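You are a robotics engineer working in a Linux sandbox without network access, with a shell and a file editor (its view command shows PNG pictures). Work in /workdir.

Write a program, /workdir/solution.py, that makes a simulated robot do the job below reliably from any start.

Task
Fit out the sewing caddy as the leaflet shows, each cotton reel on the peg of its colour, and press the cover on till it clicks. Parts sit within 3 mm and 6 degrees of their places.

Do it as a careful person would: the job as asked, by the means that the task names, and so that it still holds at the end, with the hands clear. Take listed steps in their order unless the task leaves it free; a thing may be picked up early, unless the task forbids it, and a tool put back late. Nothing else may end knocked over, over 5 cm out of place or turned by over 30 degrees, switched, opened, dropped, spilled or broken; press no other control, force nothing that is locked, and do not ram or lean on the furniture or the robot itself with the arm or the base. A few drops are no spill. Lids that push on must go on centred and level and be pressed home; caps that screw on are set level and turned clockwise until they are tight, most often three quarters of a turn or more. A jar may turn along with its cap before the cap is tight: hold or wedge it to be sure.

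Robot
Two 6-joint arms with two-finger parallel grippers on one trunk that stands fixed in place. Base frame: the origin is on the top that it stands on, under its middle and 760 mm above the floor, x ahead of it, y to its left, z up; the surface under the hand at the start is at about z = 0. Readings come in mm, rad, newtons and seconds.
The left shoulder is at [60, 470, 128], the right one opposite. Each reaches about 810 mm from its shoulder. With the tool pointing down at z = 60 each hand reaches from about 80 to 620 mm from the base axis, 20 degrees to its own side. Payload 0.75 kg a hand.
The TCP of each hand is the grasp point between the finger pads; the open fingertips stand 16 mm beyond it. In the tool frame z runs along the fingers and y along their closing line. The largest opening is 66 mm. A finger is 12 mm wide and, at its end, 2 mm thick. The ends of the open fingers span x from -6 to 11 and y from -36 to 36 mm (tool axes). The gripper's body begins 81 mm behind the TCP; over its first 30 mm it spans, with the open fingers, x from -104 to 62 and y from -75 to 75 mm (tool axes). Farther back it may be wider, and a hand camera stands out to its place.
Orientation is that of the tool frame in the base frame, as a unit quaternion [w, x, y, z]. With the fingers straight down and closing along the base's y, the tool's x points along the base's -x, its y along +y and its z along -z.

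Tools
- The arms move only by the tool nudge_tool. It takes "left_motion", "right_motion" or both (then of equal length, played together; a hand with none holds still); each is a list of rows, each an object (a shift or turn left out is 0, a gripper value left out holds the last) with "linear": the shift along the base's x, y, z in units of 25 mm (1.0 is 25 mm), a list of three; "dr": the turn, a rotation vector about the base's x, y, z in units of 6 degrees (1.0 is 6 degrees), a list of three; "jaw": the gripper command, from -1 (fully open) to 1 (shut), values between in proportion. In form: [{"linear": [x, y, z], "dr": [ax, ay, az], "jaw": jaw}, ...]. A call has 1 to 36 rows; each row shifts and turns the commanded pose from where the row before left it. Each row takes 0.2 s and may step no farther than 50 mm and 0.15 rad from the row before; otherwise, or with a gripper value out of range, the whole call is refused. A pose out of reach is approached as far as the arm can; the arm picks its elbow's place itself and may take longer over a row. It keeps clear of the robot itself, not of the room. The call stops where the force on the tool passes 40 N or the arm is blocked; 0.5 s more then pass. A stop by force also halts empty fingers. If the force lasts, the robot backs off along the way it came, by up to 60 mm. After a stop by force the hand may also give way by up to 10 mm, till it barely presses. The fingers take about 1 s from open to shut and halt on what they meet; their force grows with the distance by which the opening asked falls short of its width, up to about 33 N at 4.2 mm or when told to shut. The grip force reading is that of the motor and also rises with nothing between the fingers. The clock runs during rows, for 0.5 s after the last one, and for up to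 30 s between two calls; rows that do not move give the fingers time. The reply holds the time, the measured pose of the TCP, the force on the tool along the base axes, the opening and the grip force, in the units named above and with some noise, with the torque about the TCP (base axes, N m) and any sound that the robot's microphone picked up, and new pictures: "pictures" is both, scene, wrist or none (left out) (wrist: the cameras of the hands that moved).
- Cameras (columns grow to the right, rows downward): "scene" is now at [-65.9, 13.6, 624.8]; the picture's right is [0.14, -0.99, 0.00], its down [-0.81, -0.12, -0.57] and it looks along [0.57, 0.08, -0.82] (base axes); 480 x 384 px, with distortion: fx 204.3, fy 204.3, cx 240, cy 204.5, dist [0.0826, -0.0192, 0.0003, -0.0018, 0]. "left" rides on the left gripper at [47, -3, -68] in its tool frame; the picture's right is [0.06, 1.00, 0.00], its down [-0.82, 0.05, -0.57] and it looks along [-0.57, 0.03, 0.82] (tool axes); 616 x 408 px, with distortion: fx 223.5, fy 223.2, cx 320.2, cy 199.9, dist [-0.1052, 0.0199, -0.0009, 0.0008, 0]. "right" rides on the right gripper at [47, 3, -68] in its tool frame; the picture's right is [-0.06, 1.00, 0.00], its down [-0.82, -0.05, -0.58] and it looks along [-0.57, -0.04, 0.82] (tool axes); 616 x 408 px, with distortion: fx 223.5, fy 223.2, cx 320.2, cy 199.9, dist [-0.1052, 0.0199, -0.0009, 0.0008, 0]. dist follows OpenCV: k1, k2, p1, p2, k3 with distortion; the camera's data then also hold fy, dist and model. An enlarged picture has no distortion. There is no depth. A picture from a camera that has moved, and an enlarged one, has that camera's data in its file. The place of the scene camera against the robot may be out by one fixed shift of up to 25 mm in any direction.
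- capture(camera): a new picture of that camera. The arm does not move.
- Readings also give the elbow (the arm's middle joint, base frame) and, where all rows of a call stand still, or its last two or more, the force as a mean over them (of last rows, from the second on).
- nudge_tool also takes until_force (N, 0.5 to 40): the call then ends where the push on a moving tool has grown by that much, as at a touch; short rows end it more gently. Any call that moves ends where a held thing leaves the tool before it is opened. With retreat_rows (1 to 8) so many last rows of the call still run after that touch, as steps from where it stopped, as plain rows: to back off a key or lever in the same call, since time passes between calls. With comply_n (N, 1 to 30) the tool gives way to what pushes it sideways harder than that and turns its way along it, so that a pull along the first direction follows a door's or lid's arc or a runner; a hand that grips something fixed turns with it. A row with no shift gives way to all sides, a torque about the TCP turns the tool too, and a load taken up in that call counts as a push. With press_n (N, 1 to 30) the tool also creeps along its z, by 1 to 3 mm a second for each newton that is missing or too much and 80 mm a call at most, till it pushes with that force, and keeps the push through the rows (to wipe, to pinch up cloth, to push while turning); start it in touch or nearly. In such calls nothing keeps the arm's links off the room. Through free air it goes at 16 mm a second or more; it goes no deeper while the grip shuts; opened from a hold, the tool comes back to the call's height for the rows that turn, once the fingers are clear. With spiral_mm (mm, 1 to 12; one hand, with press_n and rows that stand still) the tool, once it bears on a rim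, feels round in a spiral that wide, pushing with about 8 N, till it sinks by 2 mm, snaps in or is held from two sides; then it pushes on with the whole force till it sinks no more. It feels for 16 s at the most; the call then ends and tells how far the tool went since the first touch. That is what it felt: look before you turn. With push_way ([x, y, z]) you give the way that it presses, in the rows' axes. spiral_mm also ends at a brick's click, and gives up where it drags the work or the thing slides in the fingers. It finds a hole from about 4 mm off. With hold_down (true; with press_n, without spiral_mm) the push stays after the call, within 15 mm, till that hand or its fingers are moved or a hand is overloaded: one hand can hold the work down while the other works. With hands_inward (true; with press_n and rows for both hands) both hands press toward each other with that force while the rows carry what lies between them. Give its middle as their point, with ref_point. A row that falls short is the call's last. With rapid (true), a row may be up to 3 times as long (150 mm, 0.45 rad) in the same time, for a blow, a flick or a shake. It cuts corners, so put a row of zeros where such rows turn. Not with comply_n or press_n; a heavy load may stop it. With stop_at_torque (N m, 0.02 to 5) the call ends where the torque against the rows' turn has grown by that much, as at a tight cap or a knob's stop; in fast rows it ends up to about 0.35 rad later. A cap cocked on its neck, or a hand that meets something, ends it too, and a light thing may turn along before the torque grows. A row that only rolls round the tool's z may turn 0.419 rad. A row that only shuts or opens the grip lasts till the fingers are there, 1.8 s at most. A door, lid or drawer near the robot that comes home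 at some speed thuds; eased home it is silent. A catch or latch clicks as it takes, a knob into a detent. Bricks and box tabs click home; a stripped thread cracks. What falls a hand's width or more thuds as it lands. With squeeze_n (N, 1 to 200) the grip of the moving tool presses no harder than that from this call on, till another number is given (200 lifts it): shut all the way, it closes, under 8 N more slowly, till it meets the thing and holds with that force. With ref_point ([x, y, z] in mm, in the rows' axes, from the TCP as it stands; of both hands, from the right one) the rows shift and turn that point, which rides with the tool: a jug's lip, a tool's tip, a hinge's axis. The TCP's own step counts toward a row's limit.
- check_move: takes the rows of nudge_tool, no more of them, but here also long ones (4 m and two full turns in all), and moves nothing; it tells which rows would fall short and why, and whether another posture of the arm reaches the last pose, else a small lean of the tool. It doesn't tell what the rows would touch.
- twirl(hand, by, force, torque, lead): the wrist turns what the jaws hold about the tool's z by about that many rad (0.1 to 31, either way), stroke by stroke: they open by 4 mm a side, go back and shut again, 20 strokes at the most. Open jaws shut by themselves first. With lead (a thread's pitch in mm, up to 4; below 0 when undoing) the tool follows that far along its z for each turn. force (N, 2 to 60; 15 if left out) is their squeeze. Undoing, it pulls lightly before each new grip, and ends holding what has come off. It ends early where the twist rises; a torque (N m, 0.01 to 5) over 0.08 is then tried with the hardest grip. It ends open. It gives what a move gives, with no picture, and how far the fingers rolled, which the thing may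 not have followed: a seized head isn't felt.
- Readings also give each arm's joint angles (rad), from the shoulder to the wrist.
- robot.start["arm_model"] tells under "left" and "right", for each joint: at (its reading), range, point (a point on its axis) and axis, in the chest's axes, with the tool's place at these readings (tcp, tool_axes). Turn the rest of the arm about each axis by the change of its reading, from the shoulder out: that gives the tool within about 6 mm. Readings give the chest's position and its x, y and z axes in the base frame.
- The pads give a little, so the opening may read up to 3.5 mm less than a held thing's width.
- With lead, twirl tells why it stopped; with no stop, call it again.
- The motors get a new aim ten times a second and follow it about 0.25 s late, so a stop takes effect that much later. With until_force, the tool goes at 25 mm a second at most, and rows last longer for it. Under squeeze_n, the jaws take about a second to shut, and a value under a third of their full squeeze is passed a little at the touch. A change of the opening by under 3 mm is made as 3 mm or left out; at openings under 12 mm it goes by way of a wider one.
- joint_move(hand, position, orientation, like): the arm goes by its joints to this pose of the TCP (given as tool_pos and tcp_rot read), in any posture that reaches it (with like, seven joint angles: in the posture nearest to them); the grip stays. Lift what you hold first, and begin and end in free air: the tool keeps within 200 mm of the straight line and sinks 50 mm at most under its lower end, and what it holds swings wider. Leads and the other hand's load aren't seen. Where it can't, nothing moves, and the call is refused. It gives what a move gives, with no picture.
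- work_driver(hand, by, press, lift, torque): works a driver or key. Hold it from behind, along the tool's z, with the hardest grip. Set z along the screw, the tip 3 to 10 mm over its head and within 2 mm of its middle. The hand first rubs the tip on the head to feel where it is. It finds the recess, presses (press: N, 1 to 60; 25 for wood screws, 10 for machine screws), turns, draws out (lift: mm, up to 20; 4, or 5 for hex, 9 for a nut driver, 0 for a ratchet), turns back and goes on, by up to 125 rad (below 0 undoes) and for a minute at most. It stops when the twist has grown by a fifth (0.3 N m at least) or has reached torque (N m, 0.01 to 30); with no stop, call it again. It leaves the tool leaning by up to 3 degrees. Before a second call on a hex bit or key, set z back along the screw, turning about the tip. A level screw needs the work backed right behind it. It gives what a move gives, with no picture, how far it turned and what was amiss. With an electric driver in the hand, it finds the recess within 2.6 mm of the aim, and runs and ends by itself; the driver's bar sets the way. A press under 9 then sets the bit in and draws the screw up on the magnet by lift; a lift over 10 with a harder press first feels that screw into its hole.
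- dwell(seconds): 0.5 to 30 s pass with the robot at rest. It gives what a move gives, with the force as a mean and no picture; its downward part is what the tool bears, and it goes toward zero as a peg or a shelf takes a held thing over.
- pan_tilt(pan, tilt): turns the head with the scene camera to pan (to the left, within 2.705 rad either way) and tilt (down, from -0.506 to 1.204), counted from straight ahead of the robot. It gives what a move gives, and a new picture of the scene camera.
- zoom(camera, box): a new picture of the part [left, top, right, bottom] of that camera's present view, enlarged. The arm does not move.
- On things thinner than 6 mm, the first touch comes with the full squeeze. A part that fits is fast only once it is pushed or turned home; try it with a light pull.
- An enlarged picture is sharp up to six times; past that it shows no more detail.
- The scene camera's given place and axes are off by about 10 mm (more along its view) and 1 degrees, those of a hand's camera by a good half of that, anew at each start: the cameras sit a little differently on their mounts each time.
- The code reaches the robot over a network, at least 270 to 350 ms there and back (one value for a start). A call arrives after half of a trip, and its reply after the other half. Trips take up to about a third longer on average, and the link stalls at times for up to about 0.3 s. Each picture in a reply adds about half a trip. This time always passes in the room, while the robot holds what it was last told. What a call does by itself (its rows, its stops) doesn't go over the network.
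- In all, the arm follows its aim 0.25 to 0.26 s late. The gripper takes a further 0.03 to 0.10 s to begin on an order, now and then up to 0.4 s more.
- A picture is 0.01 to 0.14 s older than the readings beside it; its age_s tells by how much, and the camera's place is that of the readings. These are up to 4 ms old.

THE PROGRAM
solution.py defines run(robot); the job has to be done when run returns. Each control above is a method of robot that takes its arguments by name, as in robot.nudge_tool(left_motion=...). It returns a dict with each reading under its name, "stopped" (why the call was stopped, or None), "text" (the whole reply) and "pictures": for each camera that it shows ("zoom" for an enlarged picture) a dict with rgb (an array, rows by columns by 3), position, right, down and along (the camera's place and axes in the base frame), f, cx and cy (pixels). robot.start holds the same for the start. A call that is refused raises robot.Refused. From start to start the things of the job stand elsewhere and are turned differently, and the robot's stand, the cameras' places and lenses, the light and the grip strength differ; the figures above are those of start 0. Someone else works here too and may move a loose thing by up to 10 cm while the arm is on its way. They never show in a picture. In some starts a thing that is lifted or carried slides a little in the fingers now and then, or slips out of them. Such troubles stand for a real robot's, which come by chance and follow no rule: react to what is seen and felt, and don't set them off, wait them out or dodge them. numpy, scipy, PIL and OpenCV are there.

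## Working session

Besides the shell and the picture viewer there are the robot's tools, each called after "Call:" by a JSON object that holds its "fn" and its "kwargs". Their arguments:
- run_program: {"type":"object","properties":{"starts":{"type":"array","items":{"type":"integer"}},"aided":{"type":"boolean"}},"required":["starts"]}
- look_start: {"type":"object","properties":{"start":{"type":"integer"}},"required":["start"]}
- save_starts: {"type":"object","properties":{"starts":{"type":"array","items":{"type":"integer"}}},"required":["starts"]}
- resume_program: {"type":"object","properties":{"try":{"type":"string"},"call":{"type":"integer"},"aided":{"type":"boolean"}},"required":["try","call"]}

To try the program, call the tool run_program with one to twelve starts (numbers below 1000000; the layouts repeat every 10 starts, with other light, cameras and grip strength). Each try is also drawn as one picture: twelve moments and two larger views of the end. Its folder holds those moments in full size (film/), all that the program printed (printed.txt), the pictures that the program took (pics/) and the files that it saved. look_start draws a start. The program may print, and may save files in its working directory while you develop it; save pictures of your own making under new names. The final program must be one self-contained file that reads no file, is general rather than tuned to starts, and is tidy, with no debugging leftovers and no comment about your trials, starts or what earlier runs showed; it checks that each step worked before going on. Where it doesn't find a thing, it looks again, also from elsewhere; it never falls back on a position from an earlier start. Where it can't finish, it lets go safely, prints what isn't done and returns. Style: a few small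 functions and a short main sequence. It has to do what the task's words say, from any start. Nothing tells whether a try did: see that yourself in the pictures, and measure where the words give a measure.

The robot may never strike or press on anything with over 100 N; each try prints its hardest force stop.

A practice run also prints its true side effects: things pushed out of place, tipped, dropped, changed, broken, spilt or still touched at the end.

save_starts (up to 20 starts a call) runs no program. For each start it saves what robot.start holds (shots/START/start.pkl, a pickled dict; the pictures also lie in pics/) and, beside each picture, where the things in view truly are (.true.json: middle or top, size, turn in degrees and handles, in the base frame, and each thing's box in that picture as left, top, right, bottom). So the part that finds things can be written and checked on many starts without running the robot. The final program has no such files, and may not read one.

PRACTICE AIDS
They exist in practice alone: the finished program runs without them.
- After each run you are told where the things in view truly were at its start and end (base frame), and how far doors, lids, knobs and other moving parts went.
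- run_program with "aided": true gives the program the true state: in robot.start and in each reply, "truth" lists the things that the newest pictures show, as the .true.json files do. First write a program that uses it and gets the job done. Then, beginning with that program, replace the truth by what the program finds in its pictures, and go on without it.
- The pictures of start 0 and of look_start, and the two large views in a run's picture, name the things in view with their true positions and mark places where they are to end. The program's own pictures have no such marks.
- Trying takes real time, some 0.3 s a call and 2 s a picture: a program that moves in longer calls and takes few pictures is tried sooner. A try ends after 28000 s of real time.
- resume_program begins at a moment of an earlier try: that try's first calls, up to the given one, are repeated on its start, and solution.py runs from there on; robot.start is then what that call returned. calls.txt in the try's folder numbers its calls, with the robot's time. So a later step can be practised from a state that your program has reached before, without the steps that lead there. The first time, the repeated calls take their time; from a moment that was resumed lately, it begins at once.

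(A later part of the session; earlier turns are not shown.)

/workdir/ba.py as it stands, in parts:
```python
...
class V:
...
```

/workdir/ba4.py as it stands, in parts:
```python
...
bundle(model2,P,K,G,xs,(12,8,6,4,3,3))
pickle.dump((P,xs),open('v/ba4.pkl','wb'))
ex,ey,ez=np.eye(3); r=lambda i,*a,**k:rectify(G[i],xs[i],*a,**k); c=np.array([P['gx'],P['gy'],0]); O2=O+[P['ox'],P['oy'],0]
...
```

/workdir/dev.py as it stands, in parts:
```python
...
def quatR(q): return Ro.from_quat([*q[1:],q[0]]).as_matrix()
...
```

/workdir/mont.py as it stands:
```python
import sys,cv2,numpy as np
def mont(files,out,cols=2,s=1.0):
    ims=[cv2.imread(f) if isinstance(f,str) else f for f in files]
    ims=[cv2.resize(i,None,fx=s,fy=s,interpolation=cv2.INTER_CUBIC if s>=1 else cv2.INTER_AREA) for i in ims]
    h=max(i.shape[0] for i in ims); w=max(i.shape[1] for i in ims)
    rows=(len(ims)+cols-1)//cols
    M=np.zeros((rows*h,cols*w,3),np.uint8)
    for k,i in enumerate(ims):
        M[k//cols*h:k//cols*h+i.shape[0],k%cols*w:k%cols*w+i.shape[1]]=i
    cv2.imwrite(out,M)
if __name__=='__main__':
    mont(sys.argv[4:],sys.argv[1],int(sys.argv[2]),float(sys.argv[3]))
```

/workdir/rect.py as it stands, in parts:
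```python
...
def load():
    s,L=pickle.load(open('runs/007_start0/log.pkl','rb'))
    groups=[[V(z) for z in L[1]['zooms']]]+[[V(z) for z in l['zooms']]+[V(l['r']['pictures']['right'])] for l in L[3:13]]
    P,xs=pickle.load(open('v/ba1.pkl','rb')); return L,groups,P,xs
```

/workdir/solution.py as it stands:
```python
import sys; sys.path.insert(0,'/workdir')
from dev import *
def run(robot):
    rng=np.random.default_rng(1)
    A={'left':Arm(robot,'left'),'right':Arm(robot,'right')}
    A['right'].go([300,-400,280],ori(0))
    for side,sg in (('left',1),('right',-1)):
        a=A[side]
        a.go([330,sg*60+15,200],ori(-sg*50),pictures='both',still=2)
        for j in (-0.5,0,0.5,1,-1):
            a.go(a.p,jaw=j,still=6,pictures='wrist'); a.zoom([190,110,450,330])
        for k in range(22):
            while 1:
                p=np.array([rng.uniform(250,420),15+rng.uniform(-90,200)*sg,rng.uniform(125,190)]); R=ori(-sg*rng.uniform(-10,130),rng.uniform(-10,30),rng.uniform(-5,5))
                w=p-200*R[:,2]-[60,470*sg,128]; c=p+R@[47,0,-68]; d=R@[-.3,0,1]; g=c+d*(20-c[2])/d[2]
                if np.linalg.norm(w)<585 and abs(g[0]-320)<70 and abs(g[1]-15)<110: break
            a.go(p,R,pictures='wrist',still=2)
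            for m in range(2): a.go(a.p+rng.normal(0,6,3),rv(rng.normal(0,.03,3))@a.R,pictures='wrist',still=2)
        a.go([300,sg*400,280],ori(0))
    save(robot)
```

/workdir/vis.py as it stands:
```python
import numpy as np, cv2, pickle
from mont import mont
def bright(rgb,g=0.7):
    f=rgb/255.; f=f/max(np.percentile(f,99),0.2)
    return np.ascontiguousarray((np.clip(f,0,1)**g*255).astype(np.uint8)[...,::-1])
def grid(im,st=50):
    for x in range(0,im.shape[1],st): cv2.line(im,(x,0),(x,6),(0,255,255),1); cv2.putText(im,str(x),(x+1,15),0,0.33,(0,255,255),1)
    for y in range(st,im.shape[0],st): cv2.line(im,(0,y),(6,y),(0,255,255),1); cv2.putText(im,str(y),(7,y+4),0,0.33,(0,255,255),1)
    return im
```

Call:
{"fn": "run_program", "kwargs": {"starts": [0,15]}}

```text
start 0: the program ran to its end; ended at 327 s after 157 calls; force stops 0; side effects: none; picture: runs/008_start0/film.png
truly, at the start (base frame, mm): reel rack middle [458.0, 15.0, 35.0], turned -90.0 degrees; red cotton reel middle [442.0, 192.0, 29.0], turned -90.0 degrees; orange cotton reel middle [507.0, 223.0, 29.0], turned 43.0 degrees; yellow cotton reel middle [375.0, 192.0, 29.0], turned -90.0 degrees; green cotton reel middle [481.0, 375.0, 12.0], turned -177.0 degrees; blue cotton reel middle [103.0, 253.0, 20.0], turned 7.0 degrees; purple cotton reel middle [442.0, 252.0, 29.0], turned -90.0 degrees; long divider middle [510.0, 15.0, 27.0], turned -90.0 degrees; short divider middle [540.0, 90.0, 27.0], turned -90.0 degrees; short divider middle [540.0, -60.0, 27.0], turned -90.0 degrees; needle wheel middle [391.0, 382.0, 9.0], turned -170.0 degrees; tape measure middle [245.0, 192.0, 18.0], turned -90.0 degrees; pin cushion middle [366.0, 247.0, 25.0], turned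 162.0 degrees; brass thimble middle [245.0, 252.0, 20.0], turned -90.0 degrees; white bobbin middle [235.0, 412.0, 6.0], turned -21.0 degrees; white bobbin middle [306.0, 228.0, 15.0], turned 15.0 degrees
truly, at the end (base frame, mm): reel rack middle [458.0, 15.0, 35.0], turned -90.0 degrees; red cotton reel middle [442.0, 192.0, 29.0], turned -90.0 degrees; orange cotton reel middle [507.0, 223.0, 29.0], turned 43.0 degrees; yellow cotton reel middle [375.0, 192.0, 29.0], turned -90.0 degrees; green cotton reel middle [481.0, 375.0, 12.0], turned -177.0 degrees; blue cotton reel middle [103.0, 253.0, 20.0], turned 7.0 degrees; purple cotton reel middle [442.0, 252.0, 29.0], turned -90.0 degrees; long divider middle [510.0, 15.0, 27.0], turned -90.0 degrees; short divider middle [540.0, 90.0, 27.0], turned -90.0 degrees; short divider middle [540.0, -60.0, 27.0], turned -90.0 degrees; needle wheel middle [391.0, 382.0, 9.0], turned -170.0 degrees; tape measure middle [245.0, 192.0, 18.0], turned -90.0 degrees; pin cushion middle [366.0, 247.0, 25.0], turned 162.0 degrees; brass thimble middle [245.0, 252.0, 20.0], turned -90.0 degrees; white bobbin middle [235.0, 412.0, 6.0], turned -21.0 degrees; white bobbin middle [306.0, 228.0, 15.0], turned 15.0 degrees

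start 15: the program ran to its end; ended at 326 s after 157 calls; force stops 0; side effects: none; picture: runs/008_start15/film.png
truly, at the start (base frame, mm): reel rack middle [458.0, 15.0, 35.0], turned -90.0 degrees; red cotton reel middle [442.0, 192.0, 29.0], turned -90.0 degrees; orange cotton reel middle [529.0, 211.0, 29.0], turned 4.0 degrees; yellow cotton reel middle [576.0, 211.0, 20.0], turned 91.0 degrees; green cotton reel middle [415.0, 295.0, 29.0], turned -76.0 degrees; blue cotton reel middle [286.0, 390.0, 20.0], turned -55.0 degrees; purple cotton reel middle [442.0, 252.0, 29.0], turned -90.0 degrees; long divider middle [510.0, 15.0, 27.0], turned -90.0 degrees; short divider middle [540.0, 90.0, 27.0], turned -90.0 degrees; short divider middle [540.0, -60.0, 27.0], turned -90.0 degrees; needle wheel middle [386.0, 396.0, 9.0], turned -160.0 degrees; tape measure middle [245.0, 192.0, 18.0], turned -90.0 degrees; pin cushion middle [332.0, 250.0, 25.0], turned -126.0 degrees; brass thimble middle [226.0, 268.0, 20.0], turned -90.0 degrees; white bobbin middle [211.0, 423.0, 6.0], turned -105.0 degrees; white bobbin middle [196.0, 199.0, 6.0], turned 124.0 degrees
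truly, at the end (base frame, mm): reel rack middle [458.0, 15.0, 35.0], turned -90.0 degrees; red cotton reel middle [442.0, 192.0, 29.0], turned -90.0 degrees; orange cotton reel middle [529.0, 211.0, 29.0], turned 4.0 degrees; yellow cotton reel middle [576.0, 211.0, 20.0], turned 91.0 degrees; green cotton reel middle [415.0, 295.0, 29.0], turned -76.0 degrees; blue cotton reel middle [286.0, 390.0, 20.0], turned -55.0 degrees; purple cotton reel middle [442.0, 252.0, 29.0], turned -90.0 degrees; long divider middle [510.0, 15.0, 27.0], turned -90.0 degrees; short divider middle [540.0, 90.0, 27.0], turned -90.0 degrees; short divider middle [540.0, -60.0, 27.0], turned -90.0 degrees; needle wheel middle [386.0, 396.0, 9.0], turned -160.0 degrees; tape measure middle [245.0, 192.0, 18.0], turned -90.0 degrees; pin cushion middle [332.0, 250.0, 25.0], turned -126.0 degrees; brass thimble middle [226.0, 268.0, 20.0], turned -90.0 degrees; white bobbin middle [211.0, 423.0, 6.0], turned -105.0 degrees; white bobbin middle [196.0, 199.0, 6.0], turned 124.0 degrees
```

```bash
cd /workdir; ls -la --time-style=full-iso runs/008*/pics/000_left.png runs/008*/log.pkl runs/008*/solution.py
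```

```text
-rw-r--r-- 1 agent agent 119747119 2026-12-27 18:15:22.039619350 +0000 runs/008_start0/log.pkl
-rw-r--r-- 1 agent agent    372774 1970-01-01 00:00:00.000000000 +0000 runs/008_start0/pics/000_left.png
-rw-r--r-- 1 agent agent      1083 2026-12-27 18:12:27.817926233 +0000 runs/008_start0/solution.py
-rw-r--r-- 1 agent agent 119746695 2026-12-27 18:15:24.523619455 +0000 runs/008_start15/log.pkl
-rw-r--r-- 1 agent agent    396322 1970-01-01 00:00:00.000000000 +0000 runs/008_start15/pics/000_left.png
-rw-r--r-- 1 agent agent      1083 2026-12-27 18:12:28.173570857 +0000 runs/008_start15/solution.py
```

```bash
cd /workdir; python3 - <<'E'
from vis import *
from dev import *
import glob
s,L=pickle.load(open('runs/008_start0/log.pkl','rb'))
Z=[l for l in L if 'zooms' in l]
print([l['r'][l['side']+'_gripper_width'] for l in Z])
mont([grid(bright(Z[i]['zooms'][0]['rgb'],.5)) for i in (9,5,6,7,8,0)],'v/a.png',3)
for n in range(10):
    d=pickle.load(open(f'shots/{n}/start.pkl','rb'))
    o=[]
    for h in ('left','right'):
        R=quatR(d[h+'_tcp_rot']); p=d['pictures'][h]
        o+=[R.T@(p['position']-d[h+'_tool_pos']),R.T@p['along']*100,R.T@p['right']*100]
    print(*o,p['cx'],p['cy'])
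E
```

```text
[50.0, 32.9, 17.0, 0.0, 65.9, 50.0, 32.9, 17.0, 0.0, 65.9]
[ 47.2  -3.3 -68.3] [-57.4   3.7  81.8] [ 6.2 99.8 -0.1] [ 47.3   2.8 -68.1] [-57.4  -3.4  81.8] [-6.  99.8  0. ] 320.2 199.9
[ 47.   -2.3 -68.5] [-57.3   3.5  81.9] [ 6.1 99.8 -0. ] [ 46.5   3.  -68. ] [-57.3  -3.4  81.9] [-5.8 99.8  0.1] 320.2 199.9
[ 47.   -2.5 -68.5] [-57.3   3.5  81.9] [ 6.  99.8  0. ] [ 46.8   3.3 -67.7] [-57.5  -3.5  81.8] [-6.  99.8  0.1] 320.2 199.9
[ 47.3  -2.7 -68.3] [-57.4   3.3  81.8] [ 5.9 99.8  0.1] [ 47.2   3.2 -68.4] [-57.4  -3.4  81.8] [-6.  99.8 -0. ] 320.2 199.9
[ 46.8  -2.9 -68.4] [-57.3   3.7  81.9] [ 6.2 99.8 -0.1] [ 46.8   2.4 -68. ] [-57.3  -3.4  81.9] [-6.  99.8 -0.1] 320.2 199.9
[ 46.6  -2.6 -68.2] [-57.5   3.5  81.8] [ 6.  99.8  0. ] [ 46.4   2.6 -67.8] [-57.5  -3.3  81.8] [-5.9 99.8 -0. ] 320.2 199.9
[ 47.3  -3.5 -68.5] [-57.5   3.4  81.8] [ 6.  99.8  0.1] [ 47.3   2.7 -67.8] [-57.6  -3.6  81.7] [-6.1 99.8  0. ] 320.2 199.9
[ 47.2  -2.1 -68.1] [-57.4   3.5  81.8] [ 6.  99.8 -0.1] [ 46.8   3.  -68.2] [-57.4  -3.2  81.8] [-6.  99.8 -0.3] 320.2 199.9
[ 47.2  -3.4 -68.1] [-57.4   3.5  81.8] [ 6.1 99.8 -0.1] [ 47.7   2.9 -68. ] [-57.3  -3.5  81.9] [-6.  99.8  0.1] 320.2 199.9
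[ 47.4  -2.5 -68.2] [-57.3   3.6  81.8] [ 6.  99.8 -0.1] [ 47.1   3.  -68. ] [-57.4  -3.4  81.8] [-6.2 99.8 -0.2] 320.2 199.9
```

View /workdir/v/a.png

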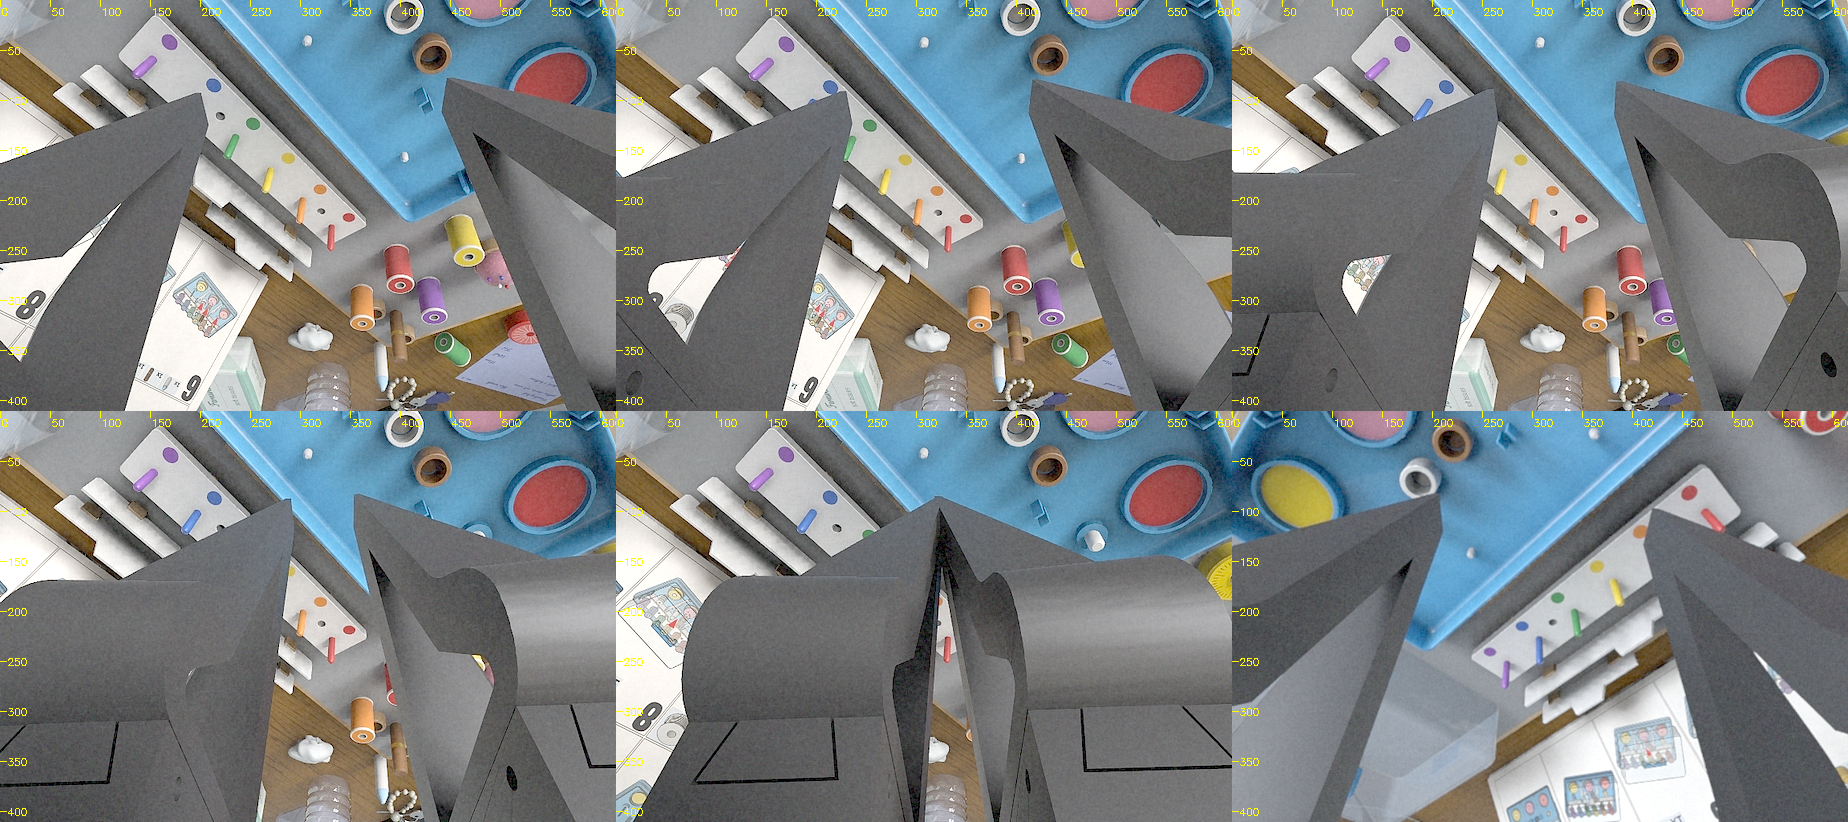

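```bash
cd /workdir; mkdir -p src; cat > src/00_head.py <<'E'
"""Fit out the sewing caddy as its leaflet shows and press the cover on.

Every thing is known by its shape and colours, and is placed in the pictures by fitting the
edges of that shape. The caddy is the common reference: the scene camera and both arms are
calibrated on it, and a held part is steered home by looking at part and caddy together.
Units are mm, rad and N; poses are 4 x 4 matrices in the base frame.
"""
import itertools
from collections import namedtuple

import cv2
import numpy as np
from scipy.spatial.transform import Rotation

X, Y, Z = np.eye(3)
DEG = np.pi / 180


# ---------------------------------------------------------------- poses

def pose(place=(0, 0, 0), turn=(0, 0, 0)):
    """The pose with this origin and this rotation vector."""
    T = np.eye(4)
    T[:3, :3], T[:3, 3] = cv2.Rodrigues(np.array(turn, float))[0], place
    return T


def inverse(T):
    return np.linalg.inv(T)


def apply(T, points):
    return np.asarray(points, float) @ T[:3, :3].T + T[:3, 3]


def unit(v):
    return v / (np.linalg.norm(v, axis=-1, keepdims=True) + 1e-12)


def moved(T, step):
    """T shifted by step[:3] and turned about its own origin by step[3:], both in base axes."""
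    out = pose(turn=step[3:]) @ T
    out[:3, 3] = T[:3, 3] + step[:3]
    return out


def gap(A, B):
    """The step that moves pose A to pose B."""
    turn = Rotation.from_matrix(B[:3, :3] @ A[:3, :3].T).as_rotvec()
    return np.r_[B[:3, 3] - A[:3, 3], turn]


def spread(*sigmas):
    """Covariance of a pose from three spreads in mm and three in degrees."""
    return np.diag((np.array(sigmas, float) * [1, 1, 1, DEG, DEG, DEG]) ** 2)


E
cat > src/10_shape.py <<'E'
# ---------------------------------------------------------------- shapes

# Hue, hue tolerance, least and most saturation. Where two faces meet, the earlier colour
# names the edge. 'light' is brighter than what lies beside it and 'dark' darker; 'any'
# takes whatever edge there is, and 'none' only hides what lies behind it.
COLOURS = {
    'red': (0, 13, .48, 2), 'orange': (23, 9, .55, 2), 'yellow': (50, 9, .55, 2),
    'green': (129, 28, .3, 2), 'blue': (225, 10, .52, 2), 'purple': (270, 17, .36, 2),
    'pink': (337, 14, .24, .6), 'brass': (41, 9, .5, 2), 'brown': (25, 11, .42, 2),
    'wood': (32, 12, .3, .68), 'sky': (207, 16, .2, .55), 'tray': (207, 11, .42, 2),
    'dark': (0, 999, -1, 2), 'white': (0, 999, -1, .24), 'light': (0, 999, -1, .24),
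    'any': (0, 999, -1, 2), 'none': (0, -999, -1, 2)}
NAMES = list(COLOURS)
RANGES = np.array(list(COLOURS.values()), np.float32)
DARK, WHITE, LIGHT, ANY, NONE = map(NAMES.index, ('dark', 'white', 'light', 'any', 'none'))


def loft(rings, colours):
    """Coloured quads between closed rings that run anticlockwise, listed from the top down."""
    rings = np.array(rings, float)
    ahead = np.roll(rings, -1, axis=1)
    quads = np.stack([rings[:-1], rings[1:], ahead[1:], ahead[:-1]], axis=2)
    return [(q, NAMES.index(c)) for band, c in zip(quads, colours.split()) for q in band]


def lathe(profile, colours, at=(0, 0), sides=24):
    """A round body from its (radius, height) profile."""
    a = np.arange(sides) * 2 * np.pi / sides
    ring = np.c_[np.cos(a), np.sin(a), 0 * a] * (1 + 2.5 / sides ** 2)
    return loft([ring * r + [*at, z] for r, z in profile], colours)


def oblong(half_x, half_y, corner, z, at=(0, 0)):
    """A ring in the form of a rectangle with round corners."""
    points = []
    for k, (sx, sy) in enumerate(((1, 1), (-1, 1), (-1, -1), (1, -1))):
        a = (k + np.linspace(0, 1, 4)) * np.pi / 2
        middle = np.array([sx * (half_x - corner), sy * (half_y - corner)])
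        arc = middle + corner * np.c_[np.cos(a), np.sin(a)]
        side = -2 * middle * ((1, 0), (0, 1))[k % 2]
        points += [*arc, *(arc[-1] + side * t for t in np.arange(1, 6) / 6)]
    return np.c_[np.array(points) + at, np.full(len(points), z)]


def block(half_x, half_y, corner, low, high, colours, at=(0, 0)):
    """A closed block; the colours are those of its top, sides and bottom."""
    return loft([oblong(s * half_x, s * half_y, s * corner, z, at)
                 for s, z in ((0, high), (1, high), (1, low), (0, low))], colours)


class Shape:
    """A coloured surface, with sample points along all of its edges."""

    def __init__(self, faces, spacing=3.0):
        self.quads = np.array([q for q, _ in faces])
        self.colour = np.array([c for _, c in faces] + [NONE])
        self.centre = self.quads.mean(axis=1)
        self.normal = unit(np.cross(self.quads[:, 2] - self.quads[:, 0],
                                    self.quads[:, 3] - self.quads[:, 1]))
        corners = [[tuple(p) for p in q] for q in self.quads.round(3).tolist()]
        owner = {(a, b): i for i, q in enumerate(corners)
                 for a, b in zip(q, q[1:] + q[:1]) if a != b}
        rows = []
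        for (a, b), i in owner.items():
            j = owner.get((b, a), -1)
            a, b = np.array(a), np.array(b)
            if self.colour[i] == NONE:
                continue
            convex = j < 0 or (self.centre[j] - a) @ self.normal[i] < -1e-3
            if convex or self.colour[i] < self.colour[j]:
                n = int(np.linalg.norm(b - a) / spacing) + 1
                rows += [(*(a + (b - a) * (k + .5) / n), *unit(b - a), i, j, convex)
                         for k in range(n)]
        rows = np.array(rows).reshape(-1, 9)
        self.point, self.tangent = rows[:, :3], rows[:, 3:6]
        self.face, self.other, self.convex = rows[:, 6:].astype(int).T

    def facing(self, eye):
        return ((eye - self.centre) * self.normal).sum(axis=1) > 0

    def edges(self, eye):
        """Points, tangents and colours of the outlines and colour borders seen from eye."""
        front = np.r_[self.facing(eye), False]
        border = self.colour[self.face] < self.colour[self.other]
        seen = front[self.face] & np.where(front[self.other], border, self.convex > 0)
        return self.point[seen], self.tangent[seen], self.colour[self.face[seen]]


E
cat > src/30_vision.py <<'E'
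# ---------------------------------------------------------------- seeing

Fit = namedtuple('Fit', 'pose share count info')


def likeness(rgb, colour):
    """How well pixels match a colour index (or an array of them), from 0 to 1."""
    hsv = cv2.cvtColor(rgb.reshape(-1, 1, 3), cv2.COLOR_RGB2HSV).reshape(rgb.shape)
    hue, width, low, high = np.moveaxis(RANGES[colour], -1, 0)
    margins = ((width - abs((hsv[..., 0] - hue + 180) % 360 - 180)) / 6,
               (hsv[..., 1] - low) / .12, (high - hsv[..., 1]) / .12, (hsv[..., 2] - 20) / 16)
    return np.prod([np.clip(m + .5, 0, 1) for m in margins], axis=0)


def contrast(inside, outside, colour):
    """How well pairs of pixels match the two sides of an edge of a colour, from -1 to 1."""
    like = likeness(inside, colour)
    step = np.clip(6 * np.log((inside.sum(axis=-1) + 24) / (outside.sum(axis=-1) + 24)), -1, 1)
    plain = like - likeness(outside, colour)
    return np.select([colour == DARK, colour == WHITE, colour == LIGHT, colour == ANY],
                     [-step, np.maximum(plain, like * step), like * step, 1], plain)


class Shot:
    """A picture, the pose of its camera, and the things that may hide others in it."""

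    def __init__(self, picture, camera):
        self.rgb = cv2.GaussianBlur(picture['rgb'].astype(np.float32), (0, 0), .7)
        self.size = np.array(self.rgb.shape[1::-1])
        self.f = np.array([picture['f'], picture.get('fy', picture['f'])])
        self.middle = np.array([picture['cx'], picture['cy']]) - .5
        self.dist = np.array(picture.get('dist', np.zeros(5)), float)
        self.camera, self.blockers = camera, []

    @property
    def eye(self):
        return self.camera[:3, 3]

    def project(self, points):
        local = (points - self.eye) @ self.camera[:3, :3]
        ab = local[..., :2] / np.maximum(local[..., 2:], 1e-3)
        ab /= np.maximum(1, np.linalg.norm(ab, axis=-1, keepdims=True) / 2.2)
        a, b = ab[..., 0], ab[..., 1]
        k1, k2, p1, p2 = self.dist[:4]
        r2 = a * a + b * b
        k = 1 + k1 * r2 + k2 * r2 * r2 + 2 * p1 * b + 2 * p2 * a
        return self.middle + self.f * np.stack([a * k + p2 * r2, b * k + p1 * r2], axis=-1)

    def on_level(self, pixel, z):
        """The point at height z that shows at this pixel."""
        ab = np.array([[(pixel - self.middle) / self.f]])
        ray = self.camera[:3, :3] @ np.r_[cv2.undistortPoints(ab, np.eye(3), self.dist)[0, 0], 1]
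        return self.eye + ray * (z - self.eye[2]) / ray[2]

    def within(self, pixels, margin=3):
        return ((pixels > margin) & (pixels < self.size - 1 - margin)).all(axis=-1)

    def sample(self, pixels):
        return cv2.remap(self.rgb, pixels.astype(np.float32), None, cv2.INTER_LINEAR,
                         borderMode=cv2.BORDER_REPLICATE)

    def unhidden(self, points, things):
        """Which points lie in the picture with no face of these things in front of them."""
        quads, normals = [], []
        for shape, T in things:
            front = shape.facing(apply(inverse(T), self.eye))
            quads.append(apply(T, shape.quads[front]))
            normals.append(shape.normal[front] @ T[:3, :3].T)
        quads, normals = np.concatenate(quads), np.concatenate(normals)
        depth, corners = (quads - self.eye) @ self.camera[:3, 2], self.project(quads)
        pixels = self.project(points)
        shown = self.within(pixels)
        if not shown.any():
            return shown
        drawn = ((depth.min(axis=1) > 1) & (corners.max(axis=1) > pixels[shown].min(axis=0)).all(axis=1)
                 & (corners.min(axis=1) < pixels[shown].max(axis=0)).all(axis=1))
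        canvas = np.full(self.rgb.shape[:2], -1, np.int32)
        corners = np.round(corners * 8).astype(np.int32)
        for i in np.flatnonzero(drawn)[np.argsort(-depth[drawn].max(axis=1))]:
            cv2.fillConvexPoly(canvas, corners[i], int(i), shift=3)
        u, v = np.round(np.clip(pixels, 0, self.size - 1)).astype(int).T
        face = canvas[v, u]
        behind = ((quads[face, 0] - points) * normals[face]).sum(axis=1)
        return shown & ((face < 0) | (behind < .8))

    def edges(self, shape, T):
        """The edges of a shape at pose T that show in this picture, in the shape's frame."""
        points, tangents, colours = shape.edges(apply(inverse(T), self.eye))
        seen = self.unhidden(apply(T, points), [(shape, T)] + self.blockers)
        return points[seen], tangents[seen], colours[seen]

    def frame(self, points, tangents):
        """Pixels of edge points, and the picture's directions along and out of the edges."""
        pixels = self.project(points)
        along = unit(self.project(points + .1 * tangents) - pixels)
        return pixels, along, along[..., ::-1] * [-1, 1]

    def offsets(self, edges, T, reach):
        """How far out from each expected edge the real one lies (px), and if there is one."""
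        points, tangents, colours = edges
        pixels, along, out = self.frame(apply(T, points), tangents @ T[:3, :3].T)
        steps = np.arange(-reach - 2, reach + 2.1, .5)
        line = pixels[:, None] + steps[:, None] * out[:, None]
        rgb = sum(self.sample(line + k * along[:, None]) for k in (-1.3, 0, 1.3)) / 3
        slope = np.linalg.norm(rgb[:, 6:-2] - rgb[:, 2:-6], axis=2)
        slope /= 2 * rgb.mean(axis=(1, 2))[:, None] + 20
        score = slope * contrast(rgb[:, :-8], rgb[:, 8:], colours[:, None])
        steps = steps[4:-4]
        before, peak, after = slope[:, :-2], slope[:, 1:-1], slope[:, 2:]
        score = (score * np.exp(-(steps / reach) ** 2))[:, 1:-1] * (peak >= before) * (peak > after)
        k = np.arange(len(points)), score.argmax(axis=1)
        fine = (before[k] - after[k]) / np.minimum(before[k] - 2 * peak[k] + after[k], -1e-9) / 4
        return steps[1 + k[1]] + np.clip(fine, -.25, .25), (score[k] > .04) & self.within(pixels), out

    def rank(self, shape, T, poses, width):
        """Poses near T in the order of how well the shape's coloured edges fit the picture."""
        points, tangents, colours = shape.edges(apply(inverse(T), self.eye))
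        use = np.flatnonzero(colours != ANY)
        use = use[::len(use) // 400 + 1]
        poses = np.array(poses)
        turns = poses[:, :3, :3].transpose(0, 2, 1)
        pixels, _, out = self.frame(points[use] @ turns + poses[:, None, :3, 3], tangents[use] @ turns)
        score = contrast(self.sample(pixels - width * out), self.sample(pixels + width * out), colours[use])
        return poses[np.argsort(-(score * self.within(pixels)).sum(axis=1))]


def fit(shots, shape, prior, cov, start=None, reaches=(7, 5, 3, 2)):
    """The pose at which the shape's edges best match the pictures, given a rough one."""
    T, stiff = prior if start is None else start, np.linalg.inv(cov)
    for n, reach in enumerate(reaches):
        if n in (0, len(reaches) - 2):
            edges = [shot.edges(shape, T) for shot in shots]
        rows, errors, total = [np.zeros((0, 6))], [np.zeros(0)], 0
        for shot, seen in zip(shots, edges):
            if len(seen[0]):
                offset, found, out = shot.offsets(seen, T, reach)
                points = apply(T, seen[0][found])
                slope = np.stack([((shot.project(points + .01 * e) - shot.project(points))
                                   * out[found]).sum(axis=1) * 100 for e in (X, Y, Z)], axis=1)
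                rows.append(np.c_[slope, np.cross(points - T[:3, 3], slope)])
                errors.append(offset[found])
                total += len(found)
        rows, errors, step = np.concatenate(rows), np.concatenate(errors), np.zeros(6)
        for scale in np.array([1, .5, .3, .3]) * reach:
            weight = 1 / (1 + ((errors - rows @ step) / scale) ** 2) ** 2
            info = rows.T @ (rows * weight[:, None])
            step = np.linalg.solve(info + stiff, rows.T @ (weight * errors) + stiff @ gap(T, prior))
        T = moved(T, step)
    count = int((abs(errors - rows @ step) < 1).sum())
    return Fit(T, count / max(total, 1), count, info)


E
cat > src/20_things.py <<'E'
# ---------------------------------------------------------------- the things of the job

RAINBOW = ('red', 'orange', 'yellow', 'green', 'blue', 'purple')
PEGS = {c: (4.3, 100 - 40 * i) for i, c in enumerate(RAINBOW)}
WELLS = {'red': (-50, 85), 'pink': (-50, 0), 'yellow': (-50, -85)}
CUPS = {'brown': (0, 17), 'white': (0, -17)}
POST, SPINDLE, PINS = (2, 85), (2, -85), ((59.5, 80), (59.5, -40))


def tray_shape(p={}):
    g = lambda k, v: p.setdefault(k, v)
    hx, hy, hz, sw, sz = g('hx', 89.3), g('hy', 129.3), g('hz', 34), g('sw', 2.5), g('sz', 20)
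    faces = loft([oblong(hx - 2.5, hy - 2.5, 5, 12), oblong(hx - 2.5, hy - 2.5, 5, hz), oblong(hx, hy, 7.5, hz), oblong(hx, hy, 7.5, sz),
                  oblong(hx + sw, hy + sw, 10, sz), oblong(hx + sw, hy + sw, 10, g('bz', 9))], 'tray tray tray tray tray')
    wz, fz, cz = g('wz', 23.5), g('fz', 19.2), g('cz', 28.7)
    for colour, at in WELLS.items():
        faces += lathe([(0, fz), (g('fr', 22.7), fz), (23.75, fz), (23.75, wz), (26.5, wz), (26.5, 12)],
                       f'{colour} none none any none', (g('wx', -50), at[1]), 32)
    for colour, at in CUPS.items():
        faces += lathe([(8.15, 14), (8.15, cz), (11.1, cz), (11.1, 12)], f'none {colour} {colour}', at)
    pz = g('pz', 18.7)
    faces += lathe([(0, g('tz', 31)), (3.6, g('tz', 31)), (5.4, g('tz', 31) - 3), (5.4, pz), (11, pz), (11, 12)], 'white white white any none', (g('tx', 2), 85))
    faces += lathe([(0, g('spz', 58)), (1.2, g('spz', 58)), (2.5, g('spz', 58) - 2.5), (2.5, pz), (9, pz), (9, 12)], 'white white white any none', (g('tx', 2), -85))
    for at in PINS:
        faces += lathe([(0, g('piz', 21)), (1.3, g('piz', 21)), (2.7, g('piz', 21) - 2.5), (2.7, 12)], 'white white white', (g('px', 59.5), at[1]), 12)
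    return Shape(faces, 5)


def rack_shape():
    faces = block(23, 118, 4, 0, 8, 'light light none')
    for colour, (x, y) in PEGS.items():
        faces += lathe([(0, 36), (1.6, 36), (3, 33.5), (3, 8)], f'{colour} ' * 3, (x, y), 16)
        faces += lathe([(0, 8.1), (5.4, 8.1)], colour, (-15, y), 16)
    for _, y in PINS:
        faces += lathe([(0, 8.1), (3.5, 8.1)], 'dark', (0, y), 12)
    return Shape(faces, 4)


TRAY, RACK = tray_shape(), rack_shape()
E
cat > build.sh <<'E'
#!/bin/bash
# builds core.py (everything but dev hooks) and solution.py
cd /workdir; cat src/[0-9]*.py > core.py
E
chmod +x build.sh; ./build.sh
cat > tools.py <<'E'
import pickle, time, sys, glob, json
from core import *
from vis import bright, grid
from mont import mont
np.set_printoptions(precision=2,suppress=True,linewidth=190)
def cam_of(p):
    T=np.eye(4); u,_,vt=np.linalg.svd(np.array([p['right'],p['down'],p['along']]).T); T[:3,:3]=u@vt; T[:3,3]=p['position']; return T
def overlay(shot,things,sc=1,crop=None):
    im=cv2.resize(bright(shot.rgb),None,fx=sc,fy=sc,interpolation=cv2.INTER_CUBIC)
    for shape,T in things:
        e=shot.edges(shape,T)
        if not len(e[0]): continue
        o,ok,_=shot.offsets(e,T,2)
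        for q,k in zip(shot.project(apply(T,e[0])),ok&(abs(o)<1)):
            cv2.circle(im,tuple(np.round(((q+.5)*sc-.5)*8).astype(int)),7,(0,255,0) if k else (0,0,255),-1,cv2.LINE_AA,3)
    if crop is not None:
        a=np.array(crop)*sc; im=im[int(max(a[1],0)):int(a[3]),int(max(a[0],0)):int(a[2])]
    return im
E
cat > t1.py <<'E'
from tools import *
t=time.time()
C=pose((312.4,15,0))
both=Shape(list(zip(TRAY.quads,TRAY.colour))+list(zip(RACK.quads+[145.6,0,17],RACK.colour)),5); print(len(both.point),time.time()-t)
def locate(shot,wide):
    T=C
    if wide:
        a=np.arange(-12,12.1,2)*DEG; cam=shot.camera
        ps=shot.rank(both,C,[cam@pose(turn=(i,j,k))@inverse(cam)@C for i in a for j in a for k in a[::2]],5)
        return max((fit([shot],both,C,spread(40,40,40,10,10,10),T,(12,8,5,3,2)) for T in ps[:5]),key=lambda f:f.count)
    return fit([shot],both,C,spread(40,40,40,10,10,10),None,(12,8,5,3,2))
out={}
for run in ('008_start0','008_start15'):
    s,L=pickle.load(open(f'runs/{run}/log.pkl','rb')); D=[]; ims=[]
    for i,l in enumerate(L):
        r=l['r']; h=l['side']
        if h not in r['pictures']: continue
        sh=Shot(r['pictures'][h],cam_of(r['pictures'][h])); t=time.time(); f=locate(sh,1)
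        true=C@inverse(f.pose)@sh.camera
        D.append(dict(i=i,side=h,cmd=(l['p'],l['R']),r={k:v for k,v in r.items() if k!='pictures'},read=sh.camera,true=true,fit=f))
        if i%25==3: print(h,i,'%.2f'%f.share,f.count,gap(sh.camera,true)/[1,1,1,DEG,DEG,DEG],'%.2f'%(time.time()-t),flush=True); ims.append(overlay(sh,[(both,f.pose)]))
    out[run]=(s['arm_model'],D)
pickle.dump(out,open('v/armdata.pkl','wb')); mont(ims[:6],'v/a.png',3)
E
time python3 t1.py
```

```text
6256 0.08391690254211426
left 3 0.56 769 [ 1.38 -1.4  -0.83  1.35 -0.85  0.58] 0.34
left 28 0.44 667 [-0.14 -1.27  0.1   2.02 -0.78  0.37] 0.35
left 53 0.47 683 [ 0.9  -0.95 -1.44  1.51 -0.82  0.12] 0.38
right 78 0.54 733 [-0.92  1.36 11.47 -2.16 -4.27  3.18] 0.37
right 103 0.52 754 [ 4.33 -1.26 13.22 -2.31 -4.81  5.48] 0.40
right 128 0.47 692 [ 7.27  6.43 16.39 -2.8  -4.05  4.49] 0.44
left 3 0.55 746 [ 9.02 -2.93 -6.49  2.83 -1.44 -0.47] 0.41
left 28 0.48 723 [ 3.64 -8.24 -6.19  2.85 -1.43 -1.01] 0.43
left 53 0.52 769 [ 9.27 -5.19 -6.78  2.86 -1.31 -1.38] 0.44
right 78 0.48 669 [-0.51 -9.51 17.19  1.11  1.65  1.12] 0.44
right 103 0.47 666 [  0.66 -13.63  13.62   1.28   1.22  -0.19] 0.43
right 128 0.44 639 [ 6.   -7.8  15.62  1.28  1.86  0.57] 0.39
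real	1m53.924s
user	1m50.470s
sys	0m4.290s
```

View /workdir/v/a.png

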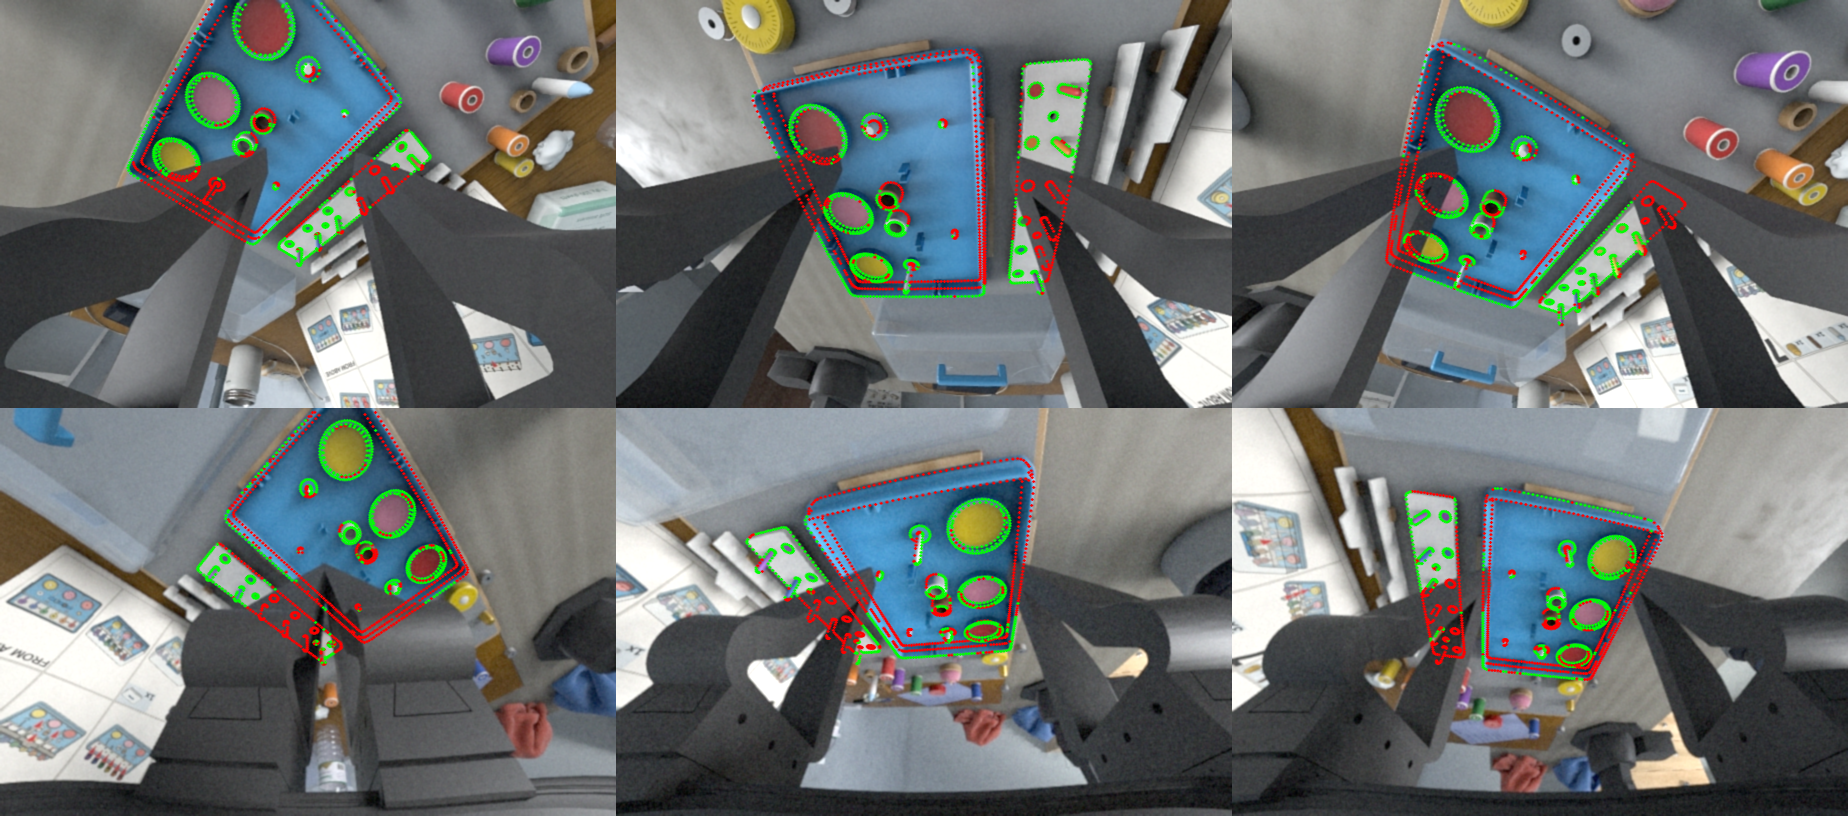

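```bash
cd /workdir; cat >> tools.py <<'E'
def tune(build,P,K,groups,reaches=(5,4,3,2,2),free=(0,1,2,3,4,5),prior=0.3,verbose=True):
    """groups: list of [shots, T]; refines shape parameters K and the poses"""
    for reach in reaches:
        S=build(P); Sk=[]
        for k in K:
            for e in (1e-2,-1e-2):
                s=build({**P,k:P[k]+e})
                if len(s.point)==len(S.point): break
            Sk.append((s.point-S.point)/e if len(s.point)==len(S.point) else 0*S.point)
        key={p.tobytes()+t.tobytes():i for i,(p,t) in enumerate(zip(S.point,S.tangent))}
        data=[]
        for shots,T in groups:
            J=[];r=[]
            for sh in shots:
                e=sh.edges(S,T)
                if not len(e[0]): continue
                o,ok,out=sh.offsets(e,T,reach); ix=np.array([key[p.tobytes()+t.tobytes()] for p,t in zip(e[0],e[1])])[ok]
                p=apply(T,e[0][ok]); sl=np.stack([((sh.project(p+.01*a)-sh.project(p))*out[ok]).sum(1)*100 for a in (X,Y,Z)],1)
                J.append(np.c_[np.array([((d[ix]@T[:3,:3].T)*sl).sum(1) for d in Sk]).T.reshape(len(ix),len(K)),sl,np.cross(p-T[:3,3],sl)]); r.append(o[ok])
            data.append((np.vstack(J),np.concatenate(r)))
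        nk=len(K); dk=np.zeros(nk); dp=np.zeros((len(groups),6)); reg=np.diag([(1e-2 if i<3 else 1) if i in free else 1e12 for i in range(6)])
        for sc in np.array([1,.5,.35,.35])*reach:
            H=np.eye(nk)*prior; b=np.zeros(nk); keep=[]; al=[]
            for (J,r),d in zip(data,dp):
                e=r-J@np.r_[dk,d]; w=1/(1+(e/sc)**2)**2; A=J.T@(J*w[:,None]); c=J.T@(w*r); Ci=np.linalg.inv(A[nk:,nk:]+reg)
                H+=A[:nk,:nk]-A[:nk,nk:]@Ci@A[nk:,:nk]; b+=c[:nk]-A[:nk,nk:]@Ci@c[nk:]; keep.append((Ci,A[nk:,:nk],c[nk:])); al+=list(abs(e))
            dk=np.linalg.solve(H,b); dp=np.array([Ci@(c-B@dk) for Ci,B,c in keep])
        for k,d in zip(K,dk): P[k]+=d
        for g,d in zip(groups,dp): g[1]=moved(g[1],d)
        if verbose: print(reach,len(al),'%.3f'%np.median(al),end='; ',flush=True)
    print('\n',{k:round(float(P[k]),2) for k in K})
E
cat > t2.py <<'E'
from tools import *
import ba
def build(p):
    g=p.__getitem__
    hx, hy, hz, sz = g('hx'), g('hy'), g('hz'), g('sz')
    faces = loft([oblong(hx - 2.5, hy - 2.5, g('c1')-2.5, 12), oblong(hx - 2.5, hy - 2.5, g('c1')-2.5, hz), oblong(hx, hy, g('c1'), hz), oblong(hx, hy, g('c1'), sz),
                  oblong(g('sx'), g('sy'), g('c2'), sz), oblong(g('sx'), g('sy'), g('c2'), g('bz'))], 'none tray tray tray tray')
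    wz, fz, cz = g('wz'), g('fz'), g('cz')
    for colour, at in WELLS.items():
        faces += lathe([(0, fz), (g('fr'), fz), (g('wr'), fz), (g('wr'), wz), (g('wo'), wz), (g('wo'), 12)], f'{colour} none none any none', (g('wx'), at[1]), 32)
    for colour, at in CUPS.items():
        faces += lathe([(g('ci'), 14), (g('ci'), cz), (g('co'), cz), (g('co'), 12)], f'none {colour} {colour}', (g('cx'),at[1]))
    pz = g('pz')
    faces += lathe([(0, g('tz')), (g('tr0'), g('tz')), (g('tr'), g('tz') - g('tc')), (g('tr'), pz), (11, pz), (11, 12)], 'white white white any none', (g('tx'), 85))
    faces += lathe([(0, g('spz')), (1.2, g('spz')), (g('sr'), g('spz') - 2.5), (g('sr'), pz), (9, pz), (9, 12)], 'white white white any none', (g('tx'), -85))
    for at in PINS:
        faces += lathe([(0, g('piz')), (1.3, g('piz')), (g('pir'), g('piz') - 2.5), (g('pir'), 12)], 'white white white', (g('px'), at[1]), 12)
    f=block(g('rx'), g('ry'), g('rc'), g('r0'), 8, 'light light none')
    for colour, (x, y) in PEGS.items():
        f += lathe([(0, g('pegz')), (1.6, g('pegz')), (g('pr'), g('pegz')-2.5), (g('pr'), 8)], f'{colour} ' * 3, (g('pegx'), y), 16)
        f += lathe([(0, 8.1), (g('dr'), 8.1)], colour, (g('dx'), y), 16)
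    for _, y in PINS: f += lathe([(0, 8.1), (g('hr'), 8.1)], 'dark', (0, y), 12)
    return Shape(faces+[(q+[g('ox'),0,17],c) for q,c in f],5)
P=dict(hx=88.5,hy=128.5,hz=34,sz=20,sx=90.3,sy=130.3,c1=6,c2=8,bz=10,wz=23.5,fz=19.2,cz=28.7,fr=22.7,wr=23.75,wo=26.5,wx=-50,ci=8.15,co=11.1,cx=0,pz=18.7,tz=31,tr0=3.6,tr=5.4,tc=3,tx=2,spz=58,sr=2.5,piz=21,pir=2.7,px=59.5,rx=23,ry=118,rc=4,r0=0,pegz=36,pr=3,pegx=4.3,dr=5.4,dx=-15,hr=3.5,ox=145.6)
s,L=pickle.load(open('runs/007_start0/log.pkl','rb')); _,xs=pickle.load(open('v/ba4.pkl','rb'))
G=[]
for l,x in zip([L[1]]+L[3:13],xs):
    R,c=ba.V(l['zooms'][0]).pose(x); cam=np.eye(4); cam[:3,:3]=R; cam[:3,3]=c
    G.append([[Shot(z,cam) for z in l['zooms']],pose((312.4,15,0))])
tune(build,P,[k for k in P if k not in('wx',)],G,(8,6,4,3,2,2))
mont([overlay(G[i][0][k],[(build(P),G[i][1])]) for i,k in ((0,0),(5,2),(8,2),(6,0),(4,1),(7,2))],'v/a.png',3)
for off in (-.5,0,.5,1):
    s,L2=s,L; res=[]
    for l,g in zip(L[3:13],G[1:]):
        T=g[1]; sh=Shot(l['r']['pictures']['right'],g[0][0].camera); sh.middle+=off; e=sh.edges(build(P),T); o,ok,out=sh.offsets(e,T,2); res+=list(abs(o[ok]))
    print(off,np.median(res))
E
time python3 t2.py
```

```text
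8 17510 0.291; 6 17709 0.270; 4 17277 0.234; 3 17046 0.219; 2 16699 0.201; 2 16655 0.198; 
 {'hx': 90.11, 'hy': 130.04, 'hz': 33.66, 'sz': 18.45, 'sx': 94.3, 'sy': 134.06, 'c1': 8.0, 'c2': 11.42, 'bz': 11.06, 'wz': 23.41, 'fz': 18.64, 'cz': 28.45, 'fr': 22.91, 'wr': 23.83, 'wo': 26.43, 'ci': 8.22, 'co': 11.13, 'cx': -0.07, 'pz': 18.57, 'tz': 32.58, 'tr0': 3.53, 'tr': 5.49, 'tc': 2.64, 'tx': 1.94, 'spz': 58.75, 'sr': 2.54, 'piz': 20.81, 'pir': 2.55, 'px': 59.58, 'rx': 22.84, 'ry': 117.82, 'rc': 3.82, 'r0': 0.19, 'pegz': 35.56, 'pr': 2.96, 'pegx': 4.13, 'dr': 5.46, 'dx': -15.32, 'hr': 3.65, 'ox': 145.78}
-0.5 0.5768645331263542
0 0.3193439245223999
0.5 0.4667555447667837
1 0.857604868710041
real	0m28.372s
user	0m28.986s
sys	0m0.244s
```

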